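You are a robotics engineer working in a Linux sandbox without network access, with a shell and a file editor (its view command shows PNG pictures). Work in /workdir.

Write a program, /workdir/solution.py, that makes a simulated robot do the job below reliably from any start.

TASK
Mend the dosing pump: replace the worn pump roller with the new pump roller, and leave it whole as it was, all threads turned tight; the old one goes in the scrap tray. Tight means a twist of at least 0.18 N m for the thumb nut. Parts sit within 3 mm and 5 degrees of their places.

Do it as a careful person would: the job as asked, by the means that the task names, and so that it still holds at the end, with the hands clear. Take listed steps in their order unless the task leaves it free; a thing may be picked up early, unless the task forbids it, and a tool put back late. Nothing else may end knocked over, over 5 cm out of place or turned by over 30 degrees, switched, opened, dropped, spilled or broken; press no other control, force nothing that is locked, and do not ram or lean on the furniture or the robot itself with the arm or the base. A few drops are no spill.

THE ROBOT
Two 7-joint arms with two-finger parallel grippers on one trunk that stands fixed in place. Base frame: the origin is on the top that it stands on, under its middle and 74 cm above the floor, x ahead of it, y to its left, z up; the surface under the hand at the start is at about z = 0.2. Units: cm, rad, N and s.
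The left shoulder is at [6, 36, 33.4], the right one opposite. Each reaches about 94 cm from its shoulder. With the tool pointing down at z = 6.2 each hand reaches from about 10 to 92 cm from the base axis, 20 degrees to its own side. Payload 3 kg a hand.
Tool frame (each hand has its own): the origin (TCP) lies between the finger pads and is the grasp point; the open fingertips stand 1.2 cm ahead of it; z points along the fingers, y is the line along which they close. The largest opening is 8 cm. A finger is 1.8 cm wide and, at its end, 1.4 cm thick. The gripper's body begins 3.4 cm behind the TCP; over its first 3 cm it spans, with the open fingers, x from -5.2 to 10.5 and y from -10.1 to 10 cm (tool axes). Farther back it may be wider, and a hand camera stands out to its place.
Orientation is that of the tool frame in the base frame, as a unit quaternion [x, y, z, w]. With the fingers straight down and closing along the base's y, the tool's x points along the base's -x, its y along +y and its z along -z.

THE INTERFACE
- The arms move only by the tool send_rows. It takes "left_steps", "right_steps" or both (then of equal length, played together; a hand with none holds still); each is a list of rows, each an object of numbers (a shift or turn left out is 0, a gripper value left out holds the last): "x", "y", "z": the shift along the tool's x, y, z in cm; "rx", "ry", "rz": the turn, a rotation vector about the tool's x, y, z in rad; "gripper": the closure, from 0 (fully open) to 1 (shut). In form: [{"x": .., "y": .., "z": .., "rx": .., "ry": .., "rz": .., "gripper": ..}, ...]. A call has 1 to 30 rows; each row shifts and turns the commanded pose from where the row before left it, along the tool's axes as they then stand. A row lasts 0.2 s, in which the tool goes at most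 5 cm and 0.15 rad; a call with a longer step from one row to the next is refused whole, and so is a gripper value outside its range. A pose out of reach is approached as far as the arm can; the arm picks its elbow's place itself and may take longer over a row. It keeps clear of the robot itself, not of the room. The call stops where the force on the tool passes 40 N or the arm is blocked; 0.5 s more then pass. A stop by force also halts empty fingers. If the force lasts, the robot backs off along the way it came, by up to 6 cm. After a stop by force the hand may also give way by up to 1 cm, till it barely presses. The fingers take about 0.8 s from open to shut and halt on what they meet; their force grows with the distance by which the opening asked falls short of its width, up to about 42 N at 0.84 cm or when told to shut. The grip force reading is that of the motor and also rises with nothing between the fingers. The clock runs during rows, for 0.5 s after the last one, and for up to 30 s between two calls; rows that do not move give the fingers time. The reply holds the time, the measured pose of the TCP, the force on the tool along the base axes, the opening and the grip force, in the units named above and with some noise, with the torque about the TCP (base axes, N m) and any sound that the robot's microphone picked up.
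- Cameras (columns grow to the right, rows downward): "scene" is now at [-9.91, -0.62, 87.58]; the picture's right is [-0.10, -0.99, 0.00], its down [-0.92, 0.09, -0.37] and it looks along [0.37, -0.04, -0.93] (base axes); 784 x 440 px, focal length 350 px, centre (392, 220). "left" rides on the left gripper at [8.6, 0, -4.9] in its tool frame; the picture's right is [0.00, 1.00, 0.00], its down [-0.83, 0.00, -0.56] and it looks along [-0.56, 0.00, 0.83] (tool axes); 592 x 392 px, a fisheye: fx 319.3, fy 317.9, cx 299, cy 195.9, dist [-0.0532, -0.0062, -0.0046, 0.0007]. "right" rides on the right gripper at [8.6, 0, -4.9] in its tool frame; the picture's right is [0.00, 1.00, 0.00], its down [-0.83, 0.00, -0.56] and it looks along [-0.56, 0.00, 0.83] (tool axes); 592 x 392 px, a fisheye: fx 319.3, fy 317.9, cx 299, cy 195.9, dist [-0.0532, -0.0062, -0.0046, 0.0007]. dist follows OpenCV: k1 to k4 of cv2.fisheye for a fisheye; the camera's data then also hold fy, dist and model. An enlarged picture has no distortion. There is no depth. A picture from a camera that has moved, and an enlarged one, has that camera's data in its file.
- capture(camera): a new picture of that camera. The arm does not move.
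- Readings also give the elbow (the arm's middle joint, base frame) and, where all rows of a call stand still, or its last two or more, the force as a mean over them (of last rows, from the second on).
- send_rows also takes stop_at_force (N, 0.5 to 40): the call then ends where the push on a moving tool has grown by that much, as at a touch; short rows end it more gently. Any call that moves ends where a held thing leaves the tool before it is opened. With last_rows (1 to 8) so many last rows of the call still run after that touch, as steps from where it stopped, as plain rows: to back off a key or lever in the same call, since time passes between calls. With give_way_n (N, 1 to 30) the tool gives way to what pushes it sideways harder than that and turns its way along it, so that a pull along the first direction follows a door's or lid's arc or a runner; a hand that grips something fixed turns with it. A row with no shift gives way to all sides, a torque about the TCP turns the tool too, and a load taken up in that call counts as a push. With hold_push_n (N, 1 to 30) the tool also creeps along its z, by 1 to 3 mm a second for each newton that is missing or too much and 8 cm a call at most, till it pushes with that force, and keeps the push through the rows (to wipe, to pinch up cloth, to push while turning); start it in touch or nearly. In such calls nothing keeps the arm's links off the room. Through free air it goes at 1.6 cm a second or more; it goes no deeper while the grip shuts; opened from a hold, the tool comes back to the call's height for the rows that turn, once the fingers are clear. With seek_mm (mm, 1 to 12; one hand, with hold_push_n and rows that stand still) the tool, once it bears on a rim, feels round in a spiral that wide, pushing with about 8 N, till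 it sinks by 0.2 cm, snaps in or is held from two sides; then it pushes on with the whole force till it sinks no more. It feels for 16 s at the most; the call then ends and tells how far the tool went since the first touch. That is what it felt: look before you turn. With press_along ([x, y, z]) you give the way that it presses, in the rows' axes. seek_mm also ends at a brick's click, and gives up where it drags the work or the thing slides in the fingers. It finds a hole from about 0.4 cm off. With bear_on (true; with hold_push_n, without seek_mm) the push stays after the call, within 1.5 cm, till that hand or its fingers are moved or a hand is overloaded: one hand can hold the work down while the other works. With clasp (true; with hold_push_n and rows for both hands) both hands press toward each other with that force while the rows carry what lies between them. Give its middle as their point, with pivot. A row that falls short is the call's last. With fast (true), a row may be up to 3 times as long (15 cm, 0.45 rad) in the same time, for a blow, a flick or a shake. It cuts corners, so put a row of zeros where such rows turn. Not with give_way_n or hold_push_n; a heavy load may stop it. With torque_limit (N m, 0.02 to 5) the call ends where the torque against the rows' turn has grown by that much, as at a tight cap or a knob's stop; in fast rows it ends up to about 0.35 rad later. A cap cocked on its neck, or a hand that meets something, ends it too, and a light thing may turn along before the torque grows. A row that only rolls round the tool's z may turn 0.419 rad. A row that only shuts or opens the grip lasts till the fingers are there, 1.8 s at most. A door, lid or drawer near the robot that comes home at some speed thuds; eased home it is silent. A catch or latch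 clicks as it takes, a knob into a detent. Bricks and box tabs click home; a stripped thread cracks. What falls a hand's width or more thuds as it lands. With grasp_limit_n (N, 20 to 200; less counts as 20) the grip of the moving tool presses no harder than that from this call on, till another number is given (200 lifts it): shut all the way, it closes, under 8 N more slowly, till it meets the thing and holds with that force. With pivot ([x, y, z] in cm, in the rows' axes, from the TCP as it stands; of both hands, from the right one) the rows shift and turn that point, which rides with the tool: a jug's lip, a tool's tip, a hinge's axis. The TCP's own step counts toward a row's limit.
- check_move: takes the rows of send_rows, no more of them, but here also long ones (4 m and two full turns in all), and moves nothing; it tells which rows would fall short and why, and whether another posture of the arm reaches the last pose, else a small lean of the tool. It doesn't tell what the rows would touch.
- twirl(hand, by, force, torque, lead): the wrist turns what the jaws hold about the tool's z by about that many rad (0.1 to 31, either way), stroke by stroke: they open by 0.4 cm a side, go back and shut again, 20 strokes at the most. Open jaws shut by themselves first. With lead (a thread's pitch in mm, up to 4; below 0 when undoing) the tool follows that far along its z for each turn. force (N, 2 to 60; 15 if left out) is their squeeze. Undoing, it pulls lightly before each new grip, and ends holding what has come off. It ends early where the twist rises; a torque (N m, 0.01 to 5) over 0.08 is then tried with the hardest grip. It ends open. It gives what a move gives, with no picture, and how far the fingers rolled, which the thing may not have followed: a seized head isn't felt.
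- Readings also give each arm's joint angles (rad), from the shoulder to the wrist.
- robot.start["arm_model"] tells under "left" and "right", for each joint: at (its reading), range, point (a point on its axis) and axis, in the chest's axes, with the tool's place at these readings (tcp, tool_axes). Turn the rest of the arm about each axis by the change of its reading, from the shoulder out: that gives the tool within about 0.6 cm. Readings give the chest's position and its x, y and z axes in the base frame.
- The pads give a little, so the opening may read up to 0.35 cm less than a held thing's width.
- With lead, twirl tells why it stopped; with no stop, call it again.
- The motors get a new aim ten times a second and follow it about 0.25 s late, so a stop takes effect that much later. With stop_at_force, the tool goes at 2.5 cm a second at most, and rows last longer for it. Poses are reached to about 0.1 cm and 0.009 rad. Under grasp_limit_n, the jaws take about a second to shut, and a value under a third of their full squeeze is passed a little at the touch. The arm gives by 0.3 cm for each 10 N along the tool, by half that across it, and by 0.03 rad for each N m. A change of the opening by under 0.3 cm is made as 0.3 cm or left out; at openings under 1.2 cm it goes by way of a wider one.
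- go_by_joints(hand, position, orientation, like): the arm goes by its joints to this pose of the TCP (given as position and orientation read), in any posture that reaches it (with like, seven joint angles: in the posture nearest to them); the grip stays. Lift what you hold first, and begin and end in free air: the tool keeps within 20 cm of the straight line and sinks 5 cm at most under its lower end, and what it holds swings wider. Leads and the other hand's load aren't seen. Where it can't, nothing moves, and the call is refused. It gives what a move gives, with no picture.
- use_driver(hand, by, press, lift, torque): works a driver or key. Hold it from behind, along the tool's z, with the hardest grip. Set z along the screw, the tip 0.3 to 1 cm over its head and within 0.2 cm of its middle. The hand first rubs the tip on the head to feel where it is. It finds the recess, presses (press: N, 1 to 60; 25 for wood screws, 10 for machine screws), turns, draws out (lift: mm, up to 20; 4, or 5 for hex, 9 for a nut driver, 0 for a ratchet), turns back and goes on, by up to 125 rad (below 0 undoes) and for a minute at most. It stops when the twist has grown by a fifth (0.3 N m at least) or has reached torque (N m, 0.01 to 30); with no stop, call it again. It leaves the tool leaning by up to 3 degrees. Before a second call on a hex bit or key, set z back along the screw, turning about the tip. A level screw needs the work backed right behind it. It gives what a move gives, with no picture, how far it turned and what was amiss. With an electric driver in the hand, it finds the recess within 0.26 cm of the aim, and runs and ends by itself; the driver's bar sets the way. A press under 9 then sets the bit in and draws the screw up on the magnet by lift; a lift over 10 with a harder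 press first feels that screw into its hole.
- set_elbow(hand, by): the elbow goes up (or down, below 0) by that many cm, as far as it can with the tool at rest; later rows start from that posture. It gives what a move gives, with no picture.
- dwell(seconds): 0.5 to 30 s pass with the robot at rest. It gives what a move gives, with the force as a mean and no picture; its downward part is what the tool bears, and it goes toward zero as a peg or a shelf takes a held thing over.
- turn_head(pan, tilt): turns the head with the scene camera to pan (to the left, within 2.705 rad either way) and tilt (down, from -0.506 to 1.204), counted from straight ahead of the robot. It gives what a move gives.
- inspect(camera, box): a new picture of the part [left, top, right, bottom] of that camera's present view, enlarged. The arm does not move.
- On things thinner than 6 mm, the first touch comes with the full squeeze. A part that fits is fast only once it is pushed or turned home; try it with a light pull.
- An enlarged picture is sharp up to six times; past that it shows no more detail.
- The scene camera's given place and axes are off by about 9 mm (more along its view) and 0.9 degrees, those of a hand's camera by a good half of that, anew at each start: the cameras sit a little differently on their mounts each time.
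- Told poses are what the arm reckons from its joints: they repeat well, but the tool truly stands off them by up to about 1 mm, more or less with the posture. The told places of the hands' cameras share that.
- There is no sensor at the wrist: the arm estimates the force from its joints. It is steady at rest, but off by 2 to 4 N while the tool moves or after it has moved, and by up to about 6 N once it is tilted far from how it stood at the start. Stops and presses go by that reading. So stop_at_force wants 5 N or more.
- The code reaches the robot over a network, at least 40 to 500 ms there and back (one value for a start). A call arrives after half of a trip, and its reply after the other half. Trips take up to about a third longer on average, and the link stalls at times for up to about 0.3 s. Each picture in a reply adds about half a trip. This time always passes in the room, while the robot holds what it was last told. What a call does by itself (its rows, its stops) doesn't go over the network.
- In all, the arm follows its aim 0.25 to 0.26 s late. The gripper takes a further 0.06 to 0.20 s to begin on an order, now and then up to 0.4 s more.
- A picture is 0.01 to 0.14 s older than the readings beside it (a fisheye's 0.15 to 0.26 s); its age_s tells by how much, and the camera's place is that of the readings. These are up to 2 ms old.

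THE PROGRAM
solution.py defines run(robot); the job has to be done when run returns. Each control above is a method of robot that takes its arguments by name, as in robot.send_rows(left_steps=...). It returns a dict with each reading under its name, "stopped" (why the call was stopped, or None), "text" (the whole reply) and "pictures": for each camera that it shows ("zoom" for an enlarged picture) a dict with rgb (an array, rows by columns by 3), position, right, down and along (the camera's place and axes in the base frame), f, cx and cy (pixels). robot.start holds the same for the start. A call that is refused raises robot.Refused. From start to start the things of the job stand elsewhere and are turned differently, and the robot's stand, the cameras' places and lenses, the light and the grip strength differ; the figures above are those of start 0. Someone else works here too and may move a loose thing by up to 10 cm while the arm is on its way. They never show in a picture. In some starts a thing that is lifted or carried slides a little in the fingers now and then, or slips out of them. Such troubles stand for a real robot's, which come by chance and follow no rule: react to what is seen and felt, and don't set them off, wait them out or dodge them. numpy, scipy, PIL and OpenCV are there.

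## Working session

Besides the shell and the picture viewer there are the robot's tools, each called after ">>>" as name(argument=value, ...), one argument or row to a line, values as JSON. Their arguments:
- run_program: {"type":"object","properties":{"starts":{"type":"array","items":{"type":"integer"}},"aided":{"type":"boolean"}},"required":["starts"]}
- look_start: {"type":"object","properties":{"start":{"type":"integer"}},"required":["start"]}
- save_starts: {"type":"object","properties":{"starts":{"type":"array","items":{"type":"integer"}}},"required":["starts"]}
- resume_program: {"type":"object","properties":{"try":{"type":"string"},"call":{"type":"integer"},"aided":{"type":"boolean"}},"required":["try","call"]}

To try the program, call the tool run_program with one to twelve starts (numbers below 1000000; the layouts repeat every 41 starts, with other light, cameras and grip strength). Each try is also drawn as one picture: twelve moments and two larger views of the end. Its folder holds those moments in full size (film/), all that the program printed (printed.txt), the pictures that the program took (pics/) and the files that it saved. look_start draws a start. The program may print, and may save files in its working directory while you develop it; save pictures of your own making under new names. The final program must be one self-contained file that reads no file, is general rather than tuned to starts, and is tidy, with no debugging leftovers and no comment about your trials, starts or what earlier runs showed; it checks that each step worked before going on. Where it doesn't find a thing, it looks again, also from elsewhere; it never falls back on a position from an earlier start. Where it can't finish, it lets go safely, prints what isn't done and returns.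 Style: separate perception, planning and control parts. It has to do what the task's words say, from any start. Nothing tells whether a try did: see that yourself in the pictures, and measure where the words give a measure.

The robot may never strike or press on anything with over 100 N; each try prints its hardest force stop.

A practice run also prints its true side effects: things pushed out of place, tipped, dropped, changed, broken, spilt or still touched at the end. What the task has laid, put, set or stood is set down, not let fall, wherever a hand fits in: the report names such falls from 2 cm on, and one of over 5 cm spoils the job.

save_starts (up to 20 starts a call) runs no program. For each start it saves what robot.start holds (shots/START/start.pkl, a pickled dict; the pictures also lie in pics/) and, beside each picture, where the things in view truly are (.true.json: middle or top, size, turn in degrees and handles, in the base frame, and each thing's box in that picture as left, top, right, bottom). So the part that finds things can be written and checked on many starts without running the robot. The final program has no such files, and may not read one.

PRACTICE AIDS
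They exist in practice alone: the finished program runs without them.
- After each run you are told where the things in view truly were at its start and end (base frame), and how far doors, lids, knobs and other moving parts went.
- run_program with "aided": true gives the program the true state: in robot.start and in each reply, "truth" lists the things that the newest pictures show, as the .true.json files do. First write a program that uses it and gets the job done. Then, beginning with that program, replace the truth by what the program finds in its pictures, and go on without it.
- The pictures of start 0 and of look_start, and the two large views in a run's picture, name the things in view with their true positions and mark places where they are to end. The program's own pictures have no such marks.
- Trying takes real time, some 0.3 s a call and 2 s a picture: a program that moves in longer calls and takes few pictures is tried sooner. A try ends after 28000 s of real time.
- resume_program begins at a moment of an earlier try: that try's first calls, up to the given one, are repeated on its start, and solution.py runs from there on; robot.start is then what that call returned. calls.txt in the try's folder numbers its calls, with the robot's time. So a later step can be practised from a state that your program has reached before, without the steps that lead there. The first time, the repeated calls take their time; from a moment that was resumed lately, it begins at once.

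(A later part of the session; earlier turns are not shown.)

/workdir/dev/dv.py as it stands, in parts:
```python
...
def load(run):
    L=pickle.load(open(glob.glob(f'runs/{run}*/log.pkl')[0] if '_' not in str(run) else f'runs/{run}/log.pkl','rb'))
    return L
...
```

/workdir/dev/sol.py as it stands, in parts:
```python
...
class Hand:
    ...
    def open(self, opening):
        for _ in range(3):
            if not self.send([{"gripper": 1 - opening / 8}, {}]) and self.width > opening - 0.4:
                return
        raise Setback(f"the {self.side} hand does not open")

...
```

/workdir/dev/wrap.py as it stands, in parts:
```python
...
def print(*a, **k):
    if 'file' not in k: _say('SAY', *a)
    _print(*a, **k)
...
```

>>> run_program(
  starts=[30,31,32,33,34,35,36,37,38,39,40],
)

```text
start 30: the program ran to its end; ended at 1276 s after 605 calls; force stops 0; side effects: none; picture: runs/019_start30/film.png
truly, at the start (base frame, cm): pump roller middle [23.2, 26.5, 1.3], turned 162.0 degrees; pump roller middle [27.1, 8.6, 6.9], turned -90.0 degrees; pump roller middle [27.1, 12.4, 6.9], turned -90.0 degrees; pump cover middle [26.0, 10.5, 8.6], turned -90.0 degrees; thumb nut middle [26.0, 16.5, 9.1], turned -90.0 degrees; thumb nut middle [26.0, 4.5, 9.1], turned -90.0 degrees; worn pump roller middle [23.8, 10.5, 6.9], turned -90.0 degrees; doser scrap top [22.0, -5.1, 0.6], turned -112.0 degrees; coffee cup middle [81.2, -3.9, 17.3], turned -20.0 degrees; onion end middle [80.0, 14.2, 15.9], turned -70.0 degrees; saucer middle [79.0, -17.0, 14.9], turned -90.0 degrees; dosing pump leaflet middle [47.8, 15.2, 13.5], turned -89.0 degrees; carrot end middle [85.9, 13.2, 15.8], turned -79.0 degrees; dinner plate middle [83.5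, 16.5, 15.2], turned -50.0 degrees; cabbage stalk middle [83.0, 19.0, 16.0], turned -90.0 degrees; cutlery cup middle [78.0, -32.5, 20.3], turned -90.0 degrees
truly, at the end (base frame, cm): pump roller middle [23.8, 10.6, 6.9], turned -167.0 degrees; pump roller middle [27.1, 8.6, 6.9], turned -90.0 degrees; pump roller middle [27.1, 12.4, 6.9], turned -90.0 degrees; pump cover middle [26.0, 10.5, 8.6], turned -91.0 degrees; thumb nut middle [26.0, 16.5, 9.1], turned 55.0 degrees; thumb nut middle [26.0, 4.5, 9.1], turned 74.0 degrees; worn pump roller middle [21.8, -5.2, 1.7], turned -71.0 degrees; doser scrap top [22.0, -5.1, 0.6], turned -112.0 degrees; dosing pump leaflet middle [47.8, 15.2, 13.5], turned -89.0 degrees; scrap tray middle [22.0, -5.1, 1.3], turned -112.0 degrees
Done: look round.
Done: take off the nuts.
Done: take off the cover.
Done: scrap the worn roller.
Done: fit the new roller.
Done: put the cover back.
Done: screw the nuts tight.
Done: check the scrap tray.

start 31: the program ran to its end; ended at 1283 s after 601 calls; force stops 0; side effects: none; picture: runs/019_start31/film.png
truly, at the start (base frame, cm): pump roller middle [24.2, 27.3, 1.3], turned 128.0 degrees; pump roller middle [27.1, 8.6, 6.9], turned -90.0 degrees; pump roller middle [27.1, 12.4, 6.9], turned -90.0 degrees; pump cover middle [26.0, 10.5, 8.6], turned -90.0 degrees; thumb nut middle [26.0, 16.5, 9.1], turned -90.0 degrees; thumb nut middle [26.0, 4.5, 9.1], turned -90.0 degrees; worn pump roller middle [23.8, 10.5, 6.9], turned -90.0 degrees; doser scrap top [13.5, 18.2, 0.5], turned 9.0 degrees; dosing pump leaflet middle [49.6, 15.0, 13.5], turned -80.0 degrees; onion end middle [80.0, 14.1, 15.9], turned -70.0 degrees; coffee cup middle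 [81.2, -3.9, 17.3], turned -20.0 degrees; cabbage stalk middle [83.0, 19.0, 16.0], turned -90.0 degrees; dinner plate middle [83.5, 16.5, 15.2], turned -50.0 degrees; carrot end middle [85.9, 13.2, 15.8], turned -79.0 degrees
truly, at the end (base frame, cm): pump roller middle [23.8, 10.5, 6.9], turned 115.0 degrees; pump roller middle [27.1, 8.6, 6.9], turned -90.0 degrees; pump roller middle [27.1, 12.4, 6.9], turned -90.0 degrees; pump cover middle [25.9, 10.5, 8.6], turned -90.0 degrees; thumb nut middle [26.0, 16.5, 9.1], turned -130.0 degrees; thumb nut middle [26.0, 4.5, 9.1], turned -106.0 degrees; worn pump roller middle [13.3, 18.4, 1.6], turned -143.0 degrees; doser scrap top [13.5, 18.2, 0.5], turned 9.0 degrees; scrap tray middle [13.5, 18.2, 1.2], turned 9.0 degrees
Done: look round.
Done: take off the nuts.
Done: take off the cover.
Done: scrap the worn roller.
Trying again, as the new roller is no longer where it was.
Done: fit the new roller.
Done: put the cover back.
Done: screw the nuts tight.
Done: check the scrap tray.

start 32: the program ran to its end; ended at 1439 s after 604 calls; force stops 0; side effects: none; picture: runs/019_start32/film.png
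truly, at the start (base frame, cm): pump roller middle [14.8, 23.0, 1.1], turned -151.0 degrees; pump roller middle [27.1, 8.6, 6.9], turned -90.0 degrees; pump roller middle [27.1, 12.4, 6.9], turned -90.0 degrees; pump cover middle [26.0, 10.5, 8.6], turned -90.0 degrees; thumb nut middle [26.0, 16.5, 9.1], turned -90.0 degrees; thumb nut middle [26.0, 4.5, 9.1], turned -90.0 degrees; worn pump roller middle [23.8, 10.5, 6.9], turned -90.0 degrees; doser scrap top [25.6, -7.4, 0.6], turned -76.0 degrees; coffee cup middle [81.2, -3.9, 17.3], turned -20.0 degrees; dosing pump leaflet middle [49.7, 14.0, 13.5], turned -106.0 degrees; saucer middle [79.0, -17.0, 14.9], turned -90.0 degrees; onion end middle [80.0, 14.2, 15.9], turned -70.0 degrees; carrot end middle [85.9, 13.2, 15.8], turned -79.0 degrees; dinner plate middle [83.5, 16.5, 15.2], turned -50.0 degrees; cabbage stalk middle [83.0, 19.0, 16.0], turned -90.0 degrees; cutlery cup middle [78.0, -32.5, 20.3], turned -90.0 degrees
truly, at the end (base frame, cm): pump roller middle [23.8, 10.5, 6.9], turned -157.0 degrees; pump roller middle [27.1, 8.6, 6.9], turned -90.0 degrees; pump roller middle [27.1, 12.4, 6.9], turned -85.0 degrees; pump cover middle [26.0, 10.5, 8.6], turned -90.0 degrees; thumb nut middle [26.0, 16.5, 9.1], turned 69.0 degrees; thumb nut middle [26.0, 4.5, 9.1], turned -95.0 degrees; worn pump roller middle [25.4, -7.3, 1.7], turned -154.0 degrees; doser scrap top [25.6, -7.4, 0.6], turned -76.0 degrees; dosing pump leaflet middle [49.7, 14.0, 13.5], turned -106.0 degrees; scrap tray middle [25.6, -7.4, 1.3], turned -76.0 degrees
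Done: look round.
Done: take off the nuts.
Done: take off the cover.
Done: scrap the worn roller.
Done: fit the new roller.
Done: put the cover back.
Done: screw the nuts tight.
Done: check the scrap tray.

start 33: the program ran to its end; ended at 1293 s after 584 calls; force stops 0; side effects: none; picture: runs/019_start33/film.png
truly, at the start (base frame, cm): pump roller middle [18.5, 2.1, 1.1], turned -122.0 degrees; pump roller middle [32.1, 8.6, 6.9], turned -90.0 degrees; pump roller middle [32.1, 12.4, 6.9], turned -90.0 degrees; pump cover middle [31.0, 10.5, 8.6], turned -90.0 degrees; thumb nut middle [31.0, 16.5, 9.1], turned -90.0 degrees; thumb nut middle [31.0, 4.5, 9.1], turned -90.0 degrees; worn pump roller middle [28.8, 10.5, 6.9], turned -90.0 degrees; doser scrap top [29.4, -9.2, 0.6], turned -85.0 degrees; saucer middle [84.0, -17.0, 14.9], turned -90.0 degrees; coffee cup middle [86.2, -3.9, 17.3], turned -20.0 degrees; cutlery cup middle [83.0, -32.5, 20.3], turned -90.0 degrees; dosing pump leaflet middle [55.8, 12.2, 13.5], turned -97.0 degrees; flushing cap middle [41.7, -23.0, 1.0], turned -90.0 degrees; wash arm middle [48.5, -31.2, 1.5], turned -90.0 degrees; drive jet middle [41.7, -28.5, 1.1], turned -90.0 degrees; wash jet middle [41.7, -34.0, 1.1], turned -90.0 degrees
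truly, at the end (base frame, cm): pump roller middle [28.8, 10.5, 6.9], turned -156.0 degrees; pump roller middle [32.1, 8.6, 6.9], turned -90.0 degrees; pump roller middle [32.1, 12.4, 6.9], turned -90.0 degrees; pump cover middle [30.9, 10.5, 8.6], turned -90.0 degrees; thumb nut middle [31.0, 16.5, 9.1], turned 23.0 degrees; thumb nut middle [31.0, 4.5, 9.1], turned -26.0 degrees; worn pump roller middle [29.3, -9.3, 1.7], turned 158.0 degrees; doser scrap top [29.4, -9.2, 0.6], turned -85.0 degrees; dosing pump leaflet middle [55.8, 12.2, 13.5], turned -97.0 degrees; scrap tray middle [29.4, -9.2, 1.3], turned -85.0 degrees
Done: look round.
Done: take off the nuts.
Done: take off the cover.
Done: scrap the worn roller.
Done: fit the new roller.
Done: put the cover back.
Done: screw the nuts tight.
Done: check the scrap tray.

start 34: the program ran to its end; ended at 1268 s after 578 calls; force stops 0; side effects: none; picture: runs/019_start34/film.png
truly, at the start (base frame, cm): pump roller middle [28.5, 25.4, 1.3], turned 162.0 degrees; pump roller middle [32.1, 8.6, 6.9], turned -90.0 degrees; pump roller middle [32.1, 12.4, 6.9], turned -90.0 degrees; pump cover middle [31.0, 10.5, 8.6], turned -90.0 degrees; thumb nut middle [31.0, 16.5, 9.1], turned -90.0 degrees; thumb nut middle [31.0, 4.5, 9.1], turned -90.0 degrees; worn pump roller middle [28.8, 10.5, 6.9], turned -90.0 degrees; doser scrap top [31.9, -5.8, 0.6], turned -67.0 degrees; dosing pump leaflet middle [58.9, 10.2, 13.5], turned -88.0 degrees; coffee cup middle [86.2, -3.9, 17.3], turned -20.0 degrees; saucer middle [84.0, -17.0, 14.9], turned -90.0 degrees; flushing cap middle [41.7, -23.0, 1.0], turned -90.0 degrees; cutlery cup middle [83.0, -32.5, 20.3], turned -90.0 degrees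; scrap tray middle [31.9, -5.8, 1.3], turned -67.0 degrees; wash arm middle [48.5, -31.2, 1.5], turned -90.0 degrees; onion end middle [85.0, 14.1, 15.9], turned -70.0 degrees
truly, at the end (base frame, cm): pump roller middle [28.8, 10.5, 6.9], turned 158.0 degrees; pump roller middle [32.1, 8.6, 6.9], turned -90.0 degrees; pump roller middle [32.1, 12.4, 6.9], turned -90.0 degrees; pump cover middle [31.0, 10.6, 8.6], turned -90.0 degrees; thumb nut middle [31.0, 16.5, 9.1], turned 50.0 degrees; thumb nut middle [31.0, 4.5, 9.1], turned -20.0 degrees; worn pump roller middle [33.6, -3.6, 1.7], turned -141.0 degrees; doser scrap top [31.9, -5.8, 0.6], turned -67.0 degrees; dosing pump leaflet middle [58.9, 10.2, 13.5], turned -88.0 degrees; scrap tray middle [31.9, -5.8, 1.3], turned -67.0 degrees
Done: look round.
Done: take off the nuts.
Done: take off the cover.
Done: scrap the worn roller.
Done: fit the new roller.
Done: put the cover back.
Done: screw the nuts tight.
Done: check the scrap tray.

start 35: the program ran to its end; ended at 1240 s after 592 calls; force stops 0; side effects: none; picture: runs/019_start35/film.png
truly, at the start (base frame, cm): pump roller middle [33.9, 25.8, 1.3], turned 69.0 degrees; pump roller middle [32.1, 8.6, 6.9], turned -90.0 degrees; pump roller middle [32.1, 12.4, 6.9], turned -90.0 degrees; pump cover middle [31.0, 10.5, 8.6], turned -90.0 degrees; thumb nut middle [31.0, 16.5, 9.1], turned -90.0 degrees; thumb nut middle [31.0, 4.5, 9.1], turned -90.0 degrees; worn pump roller middle [28.8, 10.5, 6.9], turned -90.0 degrees; doser scrap top [19.5, -5.7, 0.5], turned -102.0 degrees; dosing pump leaflet middle [50.7, 18.3, 13.5], turned -85.0 degrees; flushing cap middle [41.7, -23.0, 1.0], turned -90.0 degrees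; coffee cup middle [86.2, -3.9, 17.3], turned -20.0 degrees; drive jet middle [41.7, -28.5, 1.1], turned -90.0 degrees; flushing cap middle [34.2, -25.5, 1.0], turned -90.0 degrees; saucer middle [84.0, -17.0, 14.9], turned -90.0 degrees; wash arm middle [48.5, -31.2, 1.5], turned -90.0 degrees
truly, at the end (base frame, cm): pump roller middle [28.8, 10.5, 6.9], turned 50.0 degrees; pump roller middle [32.1, 8.6, 6.9], turned -90.0 degrees; pump roller middle [32.1, 12.4, 6.9], turned -90.0 degrees; pump cover middle [30.9, 10.5, 8.6], turned -90.0 degrees; thumb nut middle [31.0, 16.5, 9.1], turned 75.0 degrees; thumb nut middle [31.0, 4.5, 9.1], turned 97.0 degrees; worn pump roller middle [19.3, -5.7, 1.6], turned -93.0 degrees; doser scrap top [19.5, -5.7, 0.5], turned -102.0 degrees; dosing pump leaflet middle [50.7, 18.3, 13.5], turned -85.0 degrees; scrap tray middle [19.5, -5.7, 1.2], turned -102.0 degrees
Done: look round.
Done: take off the nuts.
Done: take off the cover.
Done: scrap the worn roller.
Done: fit the new roller.
Done: put the cover back.
Done: screw the nuts tight.
Done: check the scrap tray.

start 36: the program ran to its end; ended at 1305 s after 602 calls; force stops 0; side effects: none; picture: runs/019_start36/film.png
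truly, at the start (base frame, cm): pump roller middle [31.4, 27.6, 1.3], turned -15.0 degrees; pump roller middle [27.1, 13.6, 6.9], turned -90.0 degrees; pump roller middle [27.1, 17.4, 6.9], turned -90.0 degrees; pump cover middle [26.0, 15.5, 8.6], turned -90.0 degrees; thumb nut middle [26.0, 21.5, 9.1], turned -90.0 degrees; thumb nut middle [26.0, 9.5, 9.1], turned -90.0 degrees; worn pump roller middle [23.8, 15.5, 6.9], turned -90.0 degrees; doser scrap top [18.7, -0.4, 0.6], turned -74.0 degrees; coffee cup middle [81.2, 1.1, 17.3], turned -20.0 degrees; dosing pump leaflet middle [49.9, 22.8, 13.5], turned -85.0 degrees; saucer middle [79.0, -12.0, 14.9], turned -90.0 degrees; onion end middle [80.0, 19.2, 15.9], turned -70.0 degrees; cutlery cup middle [78.0, -27.5, 20.3], turned -90.0 degrees; flushing cap middle [36.7, -18.0, 1.0], turned -90.0 degrees; carrot end middle [85.9, 18.2, 15.8], turned -79.0 degrees; dinner plate middle [83.5, 21.5, 15.2], turned -50.0 degrees
truly, at the end (base frame, cm): pump roller middle [23.8, 15.5, 6.9], turned -36.0 degrees; pump roller middle [27.1, 13.6, 6.9], turned -90.0 degrees; pump roller middle [27.1, 17.4, 6.9], turned -90.0 degrees; pump cover middle [26.0, 15.6, 8.6], turned -90.0 degrees; thumb nut middle [26.0, 21.5, 9.1], turned -25.0 degrees; thumb nut middle [26.0, 9.5, 9.1], turned -101.0 degrees; worn pump roller middle [18.5, -0.3, 1.7], turned 34.0 degrees; doser scrap top [18.7, -0.4, 0.6], turned -74.0 degrees; scrap tray middle [18.7, -0.4, 1.3], turned -74.0 degrees; dosing pump leaflet middle [49.9, 22.8, 13.5], turned -85.0 degrees
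Done: look round.
Done: take off the nuts.
Done: take off the cover.
Done: scrap the worn roller.
Done: fit the new roller.
Done: put the cover back.
Done: screw the nuts tight.
Done: check the scrap tray.

start 37: the program ran to its end; ended at 1312 s after 611 calls; force stops 0; side effects: none; picture: runs/019_start37/film.png
truly, at the start (base frame, cm): pump roller middle [31.2, -3.7, 1.3], turned 3.0 degrees; pump roller middle [27.1, 8.6, 6.9], turned -90.0 degrees; pump roller middle [27.1, 12.4, 6.9], turned -90.0 degrees; pump cover middle [26.0, 10.5, 8.6], turned -90.0 degrees; thumb nut middle [26.0, 16.5, 9.1], turned -90.0 degrees; thumb nut middle [26.0, 4.5, 9.1], turned -90.0 degrees; worn pump roller middle [23.8, 10.5, 6.9], turned -90.0 degrees; doser scrap top [20.2, -6.4, 0.6], turned -102.0 degrees; coffee cup middle [81.2, -3.9, 17.3], turned -20.0 degrees; saucer middle [79.0, -17.0, 14.9], turned -90.0 degrees; onion end middle [80.0, 14.1, 15.9], turned -70.0 degrees; carrot end middle [85.9, 13.2, 15.8], turned -79.0 degrees; dinner plate middle [83.5, 16.5, 15.2], turned -50.0 degrees; soup bowl middle [95.5, -6.5, 17.2], turned -90.0 degrees; cabbage stalk middle [83.0, 19.0, 16.0], turned -90.0 degrees; water glass middle [93.0, -20.2, 19.8], turned -90.0 degrees
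truly, at the end (base frame, cm): pump roller middle [23.8, 10.5, 6.9], turned 33.0 degrees; pump roller middle [27.1, 8.6, 6.9], turned -90.0 degrees; pump roller middle [27.1, 12.4, 6.9], turned -90.0 degrees; pump cover middle [26.0, 10.6, 8.6], turned -90.0 degrees; thumb nut middle [26.0, 16.5, 9.1], turned 76.0 degrees; thumb nut middle [26.0, 4.5, 9.1], turned -66.0 degrees; worn pump roller middle [20.1, -6.2, 1.7], turned -38.0 degrees; doser scrap top [20.2, -6.4, 0.6], turned -102.0 degrees; dosing pump leaflet middle [45.5, 13.0, 13.5], turned -89.0 degrees; scrap tray middle [20.2, -6.4, 1.3], turned -102.0 degrees
Done: look round.
Done: take off the nuts.
Done: take off the cover.
Done: scrap the worn roller.
Done: fit the new roller.
Done: put the cover back.
Done: screw the nuts tight.
Done: check the scrap tray.

start 38: the program ran to its end; ended at 1374 s after 679 calls; force stops 0; side effects: none; picture: runs/019_start38/film.png
truly, at the start (base frame, cm): pump roller middle [12.7, 8.7, 1.1], turned 133.0 degrees; pump roller middle [27.1, 8.6, 6.9], turned -90.0 degrees; pump roller middle [27.1, 12.4, 6.9], turned -90.0 degrees; pump cover middle [26.0, 10.5, 8.6], turned -90.0 degrees; thumb nut middle [26.0, 16.5, 9.1], turned -90.0 degrees; thumb nut middle [26.0, 4.5, 9.1], turned -90.0 degrees; worn pump roller middle [23.8, 10.5, 6.9], turned -90.0 degrees; doser scrap top [15.5, -3.6, 0.6], turned 73.0 degrees; dosing pump leaflet middle [48.8, 9.1, 13.5], turned -83.0 degrees; coffee cup middle [81.2, -3.9, 17.3], turned -20.0 degrees; onion end middle [80.0, 14.1, 15.9], turned -70.0 degrees; saucer middle [79.0, -17.0, 14.9], turned -90.0 degrees; dinner plate middle [83.5, 16.5, 15.2], turned -50.0 degrees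; cabbage stalk middle [83.0, 19.0, 16.0], turned -90.0 degrees; carrot end middle [85.9, 13.2, 15.8], turned -79.0 degrees; flushing cap middle [36.7, -23.0, 1.0], turned -90.0 degrees
truly, at the end (base frame, cm): pump roller middle [23.8, 10.5, 6.9], turned -56.0 degrees; pump roller middle [27.1, 8.6, 6.9], turned -90.0 degrees; pump roller middle [27.1, 12.4, 6.9], turned -90.0 degrees; pump cover middle [26.0, 10.5, 8.6], turned -89.0 degrees; thumb nut middle [26.0, 16.5, 9.1], turned 75.0 degrees; thumb nut middle [26.0, 4.5, 9.1], turned -100.0 degrees; worn pump roller middle [15.3, -3.6, 1.7], turned 85.0 degrees; doser scrap top [15.5, -3.6, 0.6], turned 73.0 degrees; dosing pump leaflet middle [48.8, 9.1, 13.5], turned -83.0 degrees; scrap tray middle [15.5, -3.6, 1.3], turned 73.0 degrees
Done: look round.
Done: take off the nuts.
Done: take off the cover.
Done: scrap the worn roller.
Trying again, as the new roller is no longer where it was.
Done: fit the new roller.
Done: put the cover back.
Done: screw the nuts tight.
Done: check the scrap tray.

start 39: the program ran to its end; ended at 1381 s after 639 calls; force stops 0; side effects: none; picture: runs/019_start39/film.png
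truly, at the start (base frame, cm): pump roller middle [15.7, 24.8, 1.1], turned -167.0 degrees; pump roller middle [32.1, 18.6, 6.9], turned -90.0 degrees; pump roller middle [32.1, 22.4, 6.9], turned -90.0 degrees; pump cover middle [31.0, 20.5, 8.6], turned -90.0 degrees; thumb nut middle [31.0, 26.5, 9.1], turned -90.0 degrees; thumb nut middle [31.0, 14.5, 9.1], turned -90.0 degrees; worn pump roller middle [28.8, 20.5, 6.9], turned -90.0 degrees; doser scrap top [32.8, 3.1, 0.6], turned 175.0 degrees; dosing pump leaflet middle [58.9, 23.0, 13.5], turned -95.0 degrees; coffee cup middle [86.2, 6.1, 17.3], turned -20.0 degrees; saucer middle [84.0, -7.0, 14.9], turned -90.0 degrees; onion end middle [85.0, 24.2, 15.9], turned -70.0 degrees; cutlery cup middle [83.0, -22.5, 20.3], turned -90.0 degrees; carrot end middle [90.9, 23.2, 15.8], turned -79.0 degrees; dinner plate middle [88.5, 26.5, 15.2], turned -50.0 degrees; cabbage stalk middle [88.0, 29.0, 16.0], turned -90.0 degrees
truly, at the end (base frame, cm): pump roller middle [28.8, 20.5, 6.9], turned -42.0 degrees; pump roller middle [32.1, 18.6, 6.9], turned -90.0 degrees; pump roller middle [32.1, 22.4, 6.9], turned -90.0 degrees; pump cover middle [31.0, 20.5, 8.6], turned -90.0 degrees; thumb nut middle [31.0, 26.5, 9.1], turned -56.0 degrees; thumb nut middle [31.0, 14.5, 9.1], turned -17.0 degrees; worn pump roller middle [32.8, 3.2, 1.7], turned -26.0 degrees; doser scrap top [32.8, 3.1, 0.6], turned 175.0 degrees; scrap tray middle [32.8, 3.1, 1.3], turned 175.0 degrees; dosing pump leaflet middle [58.9, 23.0, 13.5], turned -95.0 degrees; flushing cap middle [41.7, -13.0, 1.0], turned -90.0 degrees; wash jet middle [26.7, -13.0, 1.1], turned -90.0 degrees; flushing cap middle [34.2, -15.5, 1.0],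 turned -90.0 degrees
Done: look round.
Done: take off the nuts.
Done: take off the cover.
Done: scrap the worn roller.
Done: fit the new roller.
Done: put the cover back.
Done: screw the nuts tight.
Done: check the scrap tray.

start 40: the program ran to its end; ended at 1346 s after 601 calls; force stops 0; side effects: none; picture: runs/019_start40/film.png
truly, at the start (base frame, cm): pump roller middle [12.3, 4.3, 1.1], turned 50.0 degrees; pump roller middle [32.1, 13.6, 6.9], turned -90.0 degrees; pump roller middle [32.1, 17.4, 6.9], turned -90.0 degrees; pump cover middle [31.0, 15.5, 8.6], turned -90.0 degrees; thumb nut middle [31.0, 21.5, 9.1], turned -90.0 degrees; thumb nut middle [31.0, 9.5, 9.1], turned -90.0 degrees; worn pump roller middle [28.8, 15.5, 6.9], turned -90.0 degrees; doser scrap top [33.1, -4.4, 0.6], turned -97.0 degrees; dosing pump leaflet middle [55.6, 14.7, 13.5], turned -101.0 degrees; coffee cup middle [86.2, 1.1, 17.3], turned -20.0 degrees; saucer middle [84.0, -12.0, 14.9], turned -90.0 degrees; flushing cap middle [41.7, -18.0, 1.0], turned -90.0 degrees; scrap tray middle [33.1, -4.4, 1.3], turned -97.0 degrees; wash arm middle [48.5, -26.2, 1.5], turned -90.0 degrees; drive jet middle [41.7, -23.5, 1.1], turned -90.0 degrees; onion end middle [85.0, 19.1, 15.9], turned -70.0 degrees
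truly, at the end (base frame, cm): pump roller middle [28.8, 15.5, 6.9], turned 23.0 degrees; pump roller middle [32.1, 13.6, 6.9], turned -90.0 degrees; pump roller middle [32.1, 17.4, 6.9], turned -90.0 degrees; pump cover middle [30.9, 15.5, 8.6], turned -90.0 degrees; thumb nut middle [31.0, 21.5, 9.1], turned 82.0 degrees; thumb nut middle [31.0, 9.5, 9.1], turned -26.0 degrees; worn pump roller middle [33.0, -4.2, 1.7], turned 155.0 degrees; doser scrap top [33.1, -4.4, 0.6], turned -97.0 degrees; dosing pump leaflet middle [55.6, 14.7, 13.5], turned -101.0 degrees; scrap tray middle [33.1, -4.4, 1.3], turned -97.0 degrees; flushing cap middle [41.7, -18.0, 1.0], turned -90.0 degrees
Done: look round.
Done: take off the nuts.
Trying again, as the right hand was stopped: stopped in row 4 (right hand): the force on the tool changed by as much as was asked; the commanded pose now lies on the row's line, as far along as the tool got.
Trying again, as the right hand was stopped: stopped in row 4 (right hand): the force on the tool changed by as much as was asked; the commanded pose now lies on the row's line, as far along as the tool got.
Done: take off the cover.
Done: scrap the worn roller.
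Done: fit the new roller.
Done: put the cover back.
Done: screw the nuts tight.
Done: check the scrap tray.
```

View /workdir/runs/019_start40/film.png

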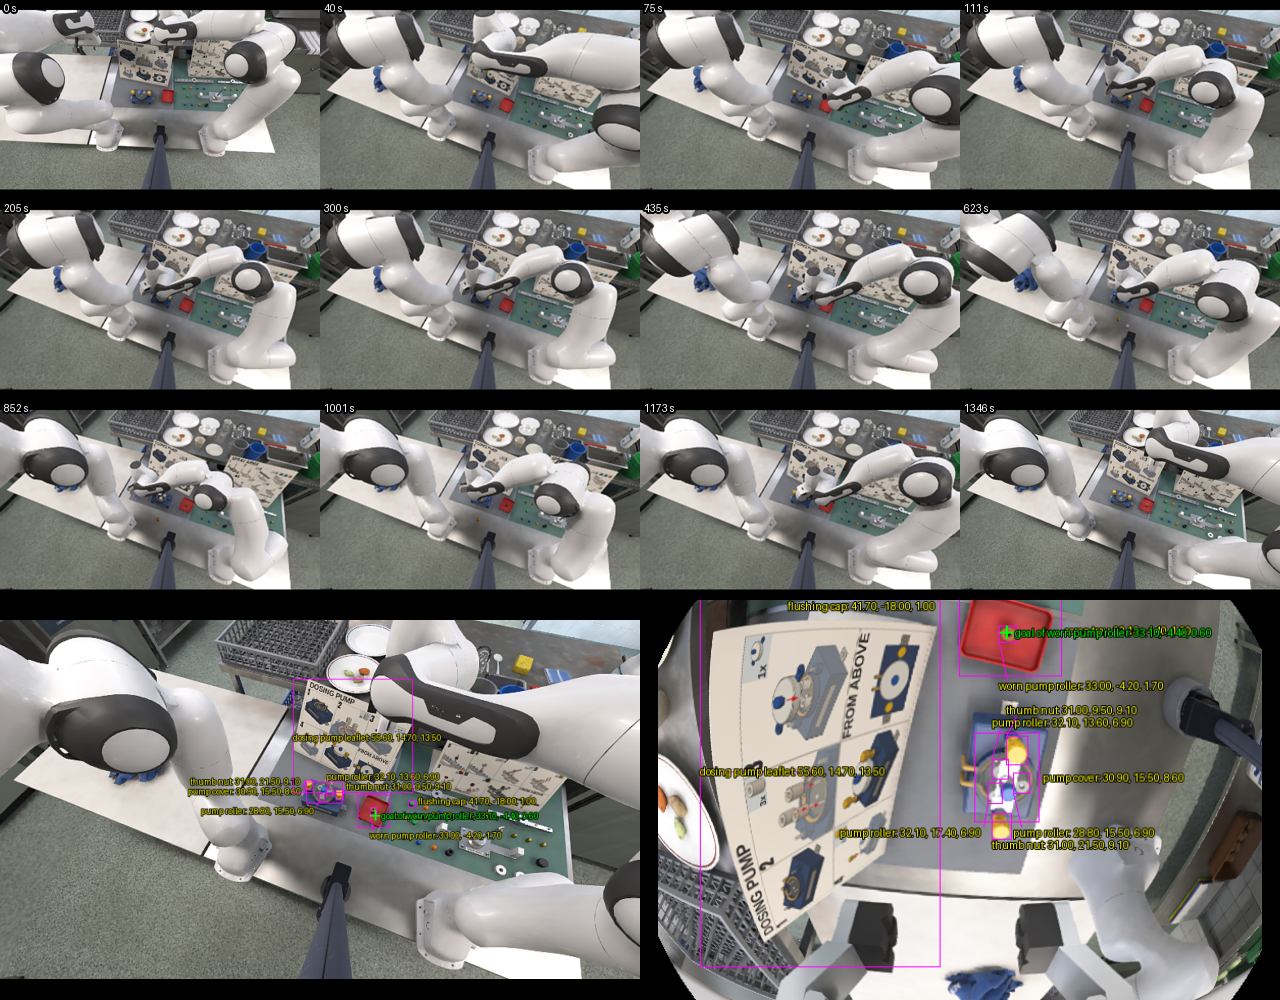

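```bash
cd /workdir; cp solution.py dev/final_019.py; ls runs/019_start40 runs/019_start40/pics | head -20; ls runs/019_start40/pics | wc -l; n=$(grep twirl runs/019_start40/calls.txt | awk '$1<300{n=$1}END{print n}'); sed -n "$((n+15)),$((n+125))p" runs/019_start40/calls.txt | cut -c1-60 | grep -vE "check_move|dwell" | awk '{printf "%s; ", $0}'
```

```text
runs/019_start40:
calls.txt
film
film.png
pics
printed.txt
solution.py

runs/019_start40/pics:
000_left.json
000_left.png
000_right.json
000_right.png
000_scene.json
000_scene.png
001_zoom.json
001_zoom.png
010_scene.json
010_scene.png
011_zoom.json
228
206 582.9 s send_rows; 207 585.1 s send_rows; 208 586.7 s go_by_joints; 210 589.3 s send_rows; 212 591.0 s capture; 214 595.0 s send_rows; 216 596.6 s capture; 218 600.8 s send_rows; 220 602.5 s capture; 222 606.3 s send_rows; 224 607.9 s capture; 225 609.9 s send_rows; 227 612.5 s send_rows; 229 614.1 s capture; 230 615.9 s send_rows; 231 617.3 s send_rows; 232 618.7 s send_rows; 234 620.3 s capture; 235 622.8 s send_rows; 237 624.4 s capture; 238 625.0 s inspect; 239 625.5 s inspect; 241 629.9 s send_rows; 243 631.5 s capture; 244 633.6 s send_rows; 245 634.8 s send_rows; 246 635.1 s inspect; 247 635.6 s inspect; 248 636.1 s inspect; 250 638.1 s send_rows; 252 639.8 s capture; 253 641.7 s send_rows; 254 643.0 s send_rows; 255 643.3 s inspect; 256 643.8 s inspect; 257 644.3 s inspect; 259 646.5 s send_rows; 261 648.2 s capture; 262 650.0 s send_rows; 263 655.2 s send_rows; 264 656.6 s send_rows; 265 658.8 s send_rows; 266 661.4 s go_by_joints; 267 663.5 s go_by_joints; 269 665.6 s send_rows; 271 667.2 s capture; 273 671.2 s send_rows; 275 672.8 s capture; 277 676.7 s send_rows; 279 678.4 s capture; 281 680.8 s send_rows; 283 682.4 s capture; 285 686.2 s send_rows; 287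 687.9 s capture; 289 689.9 s send_rows; 291 691.5 s capture; 293 695.9 s send_rows; 295 697.5 s capture; 296 700.0 s send_rows; 298 701.7 s send_rows; 300 703.4 s capture; 301 705.1 s send_rows; 302 706.8 s send_rows; 303 708.2 s send_rows; 305 709.8 s capture; 306 712.3 s send_rows; 308 713.9 s capture; 310 718.4 s send_rows; 312 720.0 s capture; 314 723.8 s send_rows; 316 725.5 s capture; 
```

```bash
cd /workdir && md5sum solution.py dev/final_019.py && ls runs/ | tail -40 && sed -n 225,270p runs/019_start40/calls.txt | cut -c1-260 && ls runs/019_start40/pics | sed -n 1,400p | grep png | tr '\n' ' '
```

```text
d1e39683443d2c44711d65a91e923d30  solution.py
d1e39683443d2c44711d65a91e923d30  dev/final_019.py
012_start28
012_start4
012_start6
013_start17
014_start11
014_start13
014_start17
014_start23
014_start28
014_start4
015_start28
016_start12
016_start14
016_start26
016_start27
016_start29
016_start4
017_start12
018_start10
018_start15
018_start16
018_start18
018_start19
018_start20
018_start21
018_start25
018_start7
018_start8
018_start9
019_start30
019_start31
019_start32
019_start33
019_start34
019_start35
019_start36
019_start37
019_start38
019_start39
019_start40
225 609.9 s send_rows
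226 610.2 s check_move
227 612.5 s send_rows
228 613.8 s dwell
229 614.1 s capture
230 615.9 s send_rows
231 617.3 s send_rows
232 618.7 s send_rows
233 620.0 s dwell
234 620.3 s capture
235 622.8 s send_rows
236 624.1 s dwell
237 624.4 s capture
238 625.0 s inspect
239 625.5 s inspect
240 626.5 s check_move
241 629.9 s send_rows
242 631.2 s dwell
243 631.5 s capture
244 633.6 s send_rows
245 634.8 s send_rows
246 635.1 s inspect
247 635.6 s inspect
248 636.1 s inspect
249 637.1 s check_move
250 638.1 s send_rows
251 639.5 s dwell
252 639.8 s capture
253 641.7 s send_rows
254 643.0 s send_rows
255 643.3 s inspect
256 643.8 s inspect
257 644.3 s inspect
258 645.3 s check_move
259 646.5 s send_rows
260 647.9 s dwell
261 648.2 s capture
262 650.0 s send_rows
263 655.2 s send_rows
264 656.6 s send_rows
265 658.8 s send_rows
266 661.4 s go_by_joints
267 663.5 s go_by_joints
268 664.2 s check_move
269 665.6 s send_rows
270 666.9 s dwell
000_left.png 000_right.png 000_scene.png 001_zoom.png 010_scene.png 011_zoom.png 013_zoom.png 014_zoom.png 015_zoom.png 016_zoom.png 017_zoom.png 018_zoom.png 025_right.png 030_right.png 035_right.png 040_right.png 045_right.png 050_right.png 055_right.png 061_right.png 068_right.png 073_right.png 078_right.png 084_right.png 146_right.png 149_right.png 150_zoom.png 151_zoom.png 155_right.png 165_right.png 169_right.png 174_right.png 178_right.png 183_right.png 233_right.png 236_right.png 237_zoom.png 238_zoom.png 242_right.png 252_right.png 256_right.png 260_right.png 264_right.png 269_right.png 274_right.png 278_right.png 279_zoom.png 280_zoom.png 284_right.png 287_zoom.png 288_zoom.png 289_zoom.png 293_right.png 296_zoom.png 297_zoom.png 298_zoom.png 302_right.png 313_right.png 317_right.png 321_right.png 325_right.png 329_right.png 334_right.png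 338_right.png 343_right.png 348_right.png 351_right.png 355_right.png 359_right.png 364_right.png 372_right.png 376_right.png 380_right.png 384_right.png 388_right.png 396_right.png 401_right.png 408_right.png 411_right.png 415_right.png 418_right.png 427_right.png 431_right.png 435_right.png 439_right.png 444_right.png 450_right.png 453_right.png 458_right.png 461_right.png 469_right.png 473_right.png 477_right.png 481_right.png 487_right.png 493_right.png 496_right.png 500_right.png 503_right.png 547_right.png 551_right.png 555_right.png 559_right.png 564_right.png 573_right.png 576_right.png 580_right.png 583_right.png 634_right.png 638_right.png 642_right.png 646_right.png 650_right.png 654_right.png 
```

```bash
cd /workdir && cat runs/019_start40/printed.txt | head -50; grep -n "class Aside" -A 110 solution.py
```

```text
Done: look round.
Done: take off the nuts.
Trying again, as the right hand was stopped: stopped in row 4 (right hand): the force on the tool changed by as much as was asked; the commanded pose now lies on the row's line, as far along as the tool got.
Trying again, as the right hand was stopped: stopped in row 4 (right hand): the force on the tool changed by as much as was asked; the commanded pose now lies on the row's line, as far along as the tool got.
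Done: take off the cover.
Done: scrap the worn roller.
Done: fit the new roller.
Done: put the cover back.
Done: screw the nuts tight.
Done: check the scrap tray.
1489:class Aside:
1490-    """A goal for a thing: any free place on the bench."""
1491-
1492-    def __init__(self, scout, lying=False):
1493-        self.scout, self.scene, self.mover, self.lying = scout, scout.scene, scout.mover, lying
1494-
1495-    def prepare(self):
1496-        self.scout.keep_track()
1497-
1498-    def suits(self, held):
1499-        return True
1500-
1501-    def places(self, thing):
1502-        """The places from which the hand that works on the pump can take the thing further."""
1503-        main, other = self.mover.hands
1504-        obstacles = self.scene.obstacles(other.arm.trunk + [0, 0, 0, 3], thing)
1505-        planner = replace(self.mover.planner(main), obstacles=obstacles)
1506-        onward, balls = onward_grips(thing.shape, self.lying), hand_balls(thing.shape.width + FINGER_ROOM)
1507-        frames = Places([], [])
1508-        for point, cost in islice(self.scene.free_spots(thing, obstacles, [main.arm, other.arm]), 16):
1509-            for frame in make_pose(point) @ (SPINS[::2] if self.lying else SPINS[:1]):
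1510-                stance = planner.stance(frame @ onward, balls, HOVER, 0.1, choice=1)
1511-                if stance:
1512-                    frames.poses.append(frame)
1513-                    frames.costs.append(cost + stance.cost / 2)
1514-        return spread_over(frames, attitudes(thing.shape, self.lying))
1515-
1516-    def put(self, hand, pose):
1517-        """Lowers the load until the ground bears it, and lets go."""
1518-        tool = pose @ inv(hand.held)
1519-        hand.move(raised(tool, 1.5), pace=0.5, stop_at_force=2 * TOUCH)
1520-        if not hand.follow([raised(tool, -1.5)], pace=0.1, stop_at_force=TOUCH):
1521-            raise Setback(f"nothing bears the {hand.load.name}")
1522-        hand.release()
1523-
1524-    def reached(self, thing):
1525-        return thing.shape.middle_at(thing.pose)[2] < 3 and not self.scene.in_tray(thing)
1526-
1527-
1528-class IntoTray(Aside):
1529-    """A goal for a thing: the floor of the scrap tray."""
1530-
1531-    def prepare(self):
1532-        self.scout.locate(self.scene.tray)
1533-
1534-    def places(self, thing):
1535-        offsets = grid(1.5, 1.5).reshape(-1, 3)
1536-        frames = Places([self.scene.tray.pose @ make_pose(offset + TRAY_FLOOR * UP) for offset in offsets],
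1537-                        norm(offsets, axis=1))
1538-        lying = spread_over(Places(SPINS[::2], np.ones(12)), attitudes(thing.shape, lying=True))
1539-        return spread_over(frames, Places(*map(np.concatenate, zip(attitudes(thing.shape), lying))))
1540-
1541-    def reached(self, thing):
1542-        if self.scene.in_tray(thing):
1543-            self.scout.locate(self.scene.tray)
1544-        return self.scene.in_tray(thing)
1545-
1546-
1547-class OntoSeat:
1548-    """A goal for a thing: a seat on the pump, with pins or studs `depth` cm long that go into the thing."""
1549-
1550-    def __init__(self, scout, seat, depth):
1551-        self.scout, self.seat, self.depth = scout, seat, depth
1552-
1553-    def prepare(self):
1554-        pass
1555-
1556-    def suits(self, held):
1557-        return lean_of(held @ FINGERS_DOWN) < 0.3
1558-
1559-    def places(self, thing):
1560-        poses = self.seat @ symmetries(thing.shape)[:len(SPINS)]
1561-        return Places(poses, np.zeros(len(poses)))
1562-
1563-    def slide_on(self, hand, pose, enough):
1564-        """Slides the load down until it is no more than `enough` cm over its seat, feeling for the hole if need be."""
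1565-        def gap():
1566-            return place_of(hand.pose @ hand.held - pose)[2]
1567-
1568-        hand.align(shift(z=self.depth + 0.5) @ pose @ inv(hand.held))
1569-        self.scout.check_load(hand)
1570-        if not self.suits(hand.held):
1571-            raise Setback(f"the {hand.load.name} has shifted in the jaws")
1572-        hand.align(shift(z=self.depth + 0.25) @ pose @ inv(hand.held))
1573-        hand.follow([shift(z=-0.4) @ pose @ inv(hand.held)], pace=0.1, stop_at_force=TOUCH)
1574-        if gap() > enough:
1575-            hand.send([{}] * 5, hold_push_n=15, seek_mm=3, press_along=(-hand.pose[2, :3]).tolist())
1576-        if gap() > enough:
1577-            raise Setback(f"the {hand.load.name} does not go onto its seat")
1578-
1579-    def put(self, hand, pose):
1580-        self.slide_on(hand, pose, 0.25)
1581-        hand.release()
1582-
1583-    def reached(self, thing):
1584-        error = inv(self.seat) @ thing.pose
1585-        return (norm(place_of(error)) < 0.25 and lean_of(error) < 0.07
1586-                and (thing.shape is not COVER or abs(error[0, 1]) < 0.05))
1587-
1588-
1589-class OntoStud(OntoSeat):
1590-    """A goal for a nut: screwed down tight on a stud."""
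1591-
1592-    def __init__(self, scout, seat):
1593-        super().__init__(scout, seat, BENCH + STUD_TOP - seat[2, 3])
1594-        self.tight = False
1595-
1596-    def suits(self, held):
1597-        return lean_of(held @ FINGERS_DOWN) < 0.07 and norm(place_of(held)[:2]) < 0.2
1598-
1599-    def put(self, hand, pose):
```

```bash
cd /workdir && ls runs/019_start40 && python3 -c "
from PIL import Image
import os
d='runs/019_start40/pics/'
fs=['233_right.png','236_right.png','242_right.png','252_right.png','256_right.png','260_right.png']
ims=[Image.open(d+f).convert('RGB') for f in fs]
W,H=ims[0].size
o=Image.new('RGB',(W*3,H*2))
for i,m in enumerate(ims): o.paste(m,((i%3)*W,(i//3)*H))
o.save('/tmp/s40.png')
import json
for f in fs:
    j=json.load(open(d+f.replace('.png','.json'))); print(f,{k:j[k] for k in j if k in('position','along','time_s')})
"; sed -n 1,40p runs/019_start40/calls.txt | tr '\n' ';'
```

```text
calls.txt
film
film.png
pics
printed.txt
solution.py
233_right.png {'position': [37.44, 15.2, 16.33], 'along': [-0.4246, -0.3713, -0.8257]}
236_right.png {'position': [37.48, 15.17, 18.51], 'along': [-0.4242, -0.3713, -0.826]}
242_right.png {'position': [20.56, 18.58, 11.26], 'along': [-0.3998, -0.3994, -0.825]}
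252_right.png {'position': [22.0, 16.86, 15.66], 'along': [-0.4881, -0.2749, -0.8284]}
256_right.png {'position': [20.58, 6.53, 15.51], 'along': [-0.4021, 0.3969, -0.8251]}
260_right.png {'position': [33.24, 7.27, 22.47], 'along': [-0.1452, 0.5393, -0.8295]}
1 1.9 s inspect;2 4.4 s go_by_joints;3 6.1 s go_by_joints;4 7.9 s go_by_joints;5 10.3 s go_by_joints;6 11.8 s turn_head;7 13.1 s dwell;8 13.4 s capture;9 22.7 s inspect;10 23.2 s inspect;11 23.6 s inspect;12 24.1 s inspect;13 24.6 s inspect;14 25.1 s inspect;15 25.5 s inspect;16 32.9 s check_move;17 40.5 s send_rows;18 43.4 s send_rows;19 44.7 s dwell;20 45.0 s capture;21 45.7 s check_move;22 48.7 s send_rows;23 50.0 s dwell;24 50.3 s capture;25 50.9 s check_move;26 52.9 s send_rows;27 54.2 s dwell;28 54.6 s capture;29 55.2 s check_move;30 57.4 s send_rows;31 58.7 s dwell;32 59.0 s capture;33 59.6 s check_move;34 63.9 s send_rows;35 65.2 s dwell;36 65.5 s capture;37 69.9 s check_move;38 73.3 s send_rows;39 74.6 s dwell;40 74.9 s capture;
```

View /tmp/s40.png

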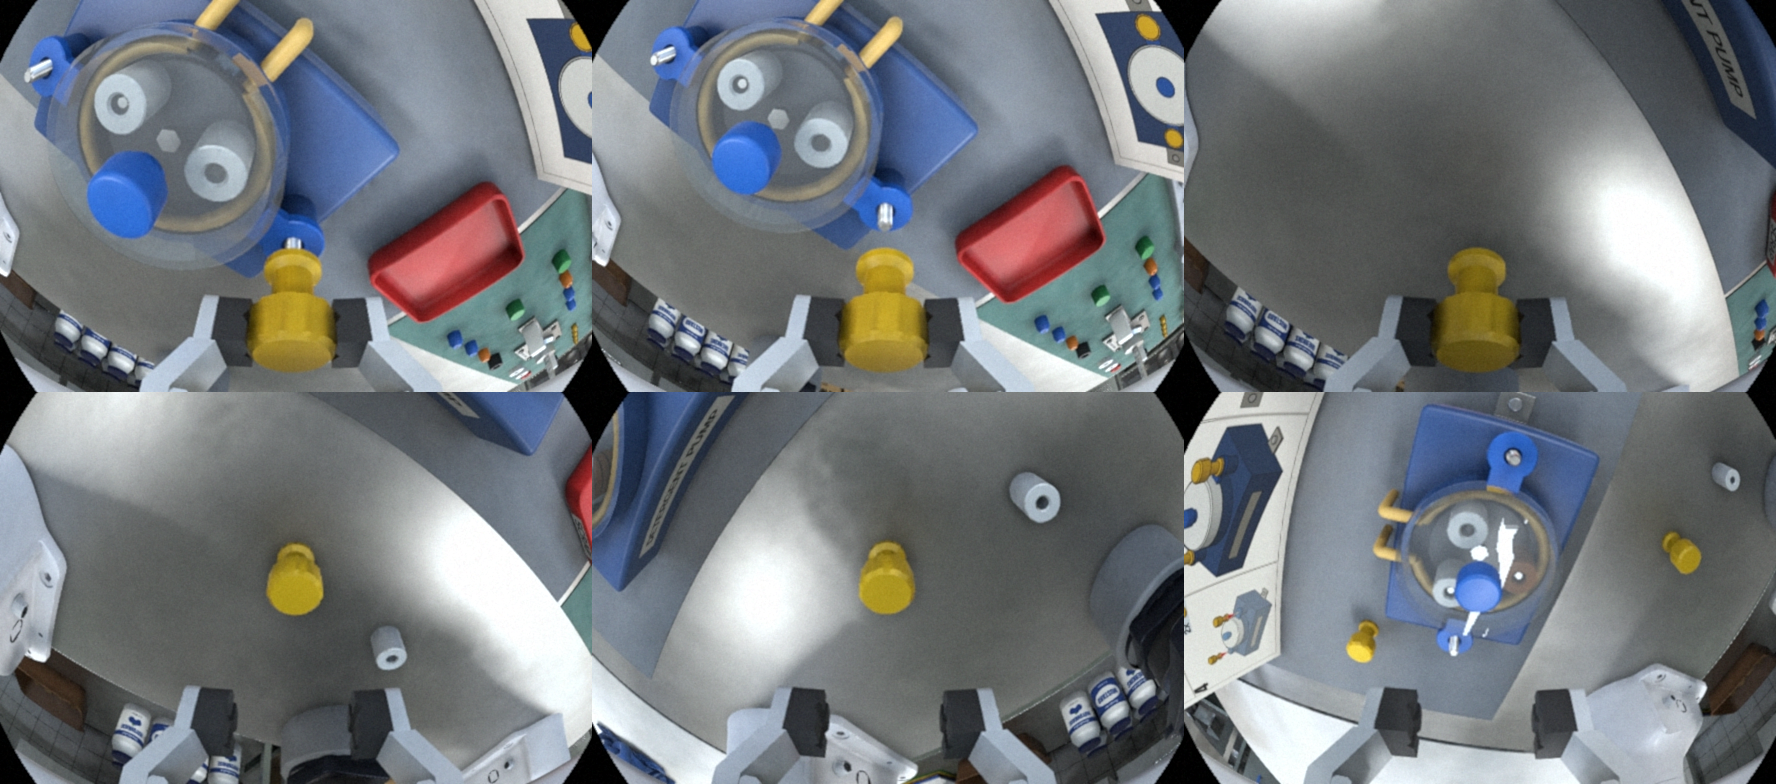

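```bash
cd /workdir && python3 -c "
from PIL import Image
import os
d='runs/019_start40/pics/'
fs=['274_right.png','278_right.png','284_right.png','293_right.png','302_right.png','313_right.png']
ims=[Image.open(d+f).convert('RGB') for f in fs]
W,H=ims[0].size
o=Image.new('RGB',(W*3,H*2))
for i,m in enumerate(ims): o.paste(m,((i%3)*W,(i//3)*H))
o.save('/tmp/s40b.png')
import json
for f in fs:
    j=json.load(open(d+f.replace('.png','.json'))); print(f,{k:j[k] for k in j if k in('position','along','time_s')})
fs=['287_zoom.png','288_zoom.png','289_zoom.png','296_zoom.png','297_zoom.png','298_zoom.png']
ims=[Image.open(d+f).convert('RGB') for f in fs]
print([m.size for m in ims])
o=Image.new('RGB',(500*3,400*2))
for i,m in enumerate(ims):
    m.thumbnail((500,400)); o.paste(m,((i%3)*500,(i//3)*400))
o.save('/tmp/s40c.png')
"
```

```text
274_right.png {'position': [22.42, 15.57, 15.02], 'along': [0.5677, 0.0038, -0.8232]}
278_right.png {'position': [22.4, 15.55, 18.29], 'along': [0.5677, 0.0038, -0.8232]}
284_right.png {'position': [26.75, 24.6, 11.71], 'along': [0.2879, 0.4907, -0.8224]}
293_right.png {'position': [26.76, 24.57, 11.62], 'along': [0.2818, 0.4979, -0.8202]}
302_right.png {'position': [26.58, 24.59, 11.59], 'along': [0.2892, 0.4883, -0.8233]}
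313_right.png {'position': [26.78, 24.72, 15.62], 'along': [0.2812, 0.4849, -0.8281]}
[(784, 440), (784, 440), (784, 440), (784, 440), (784, 440), (784, 440)]
```

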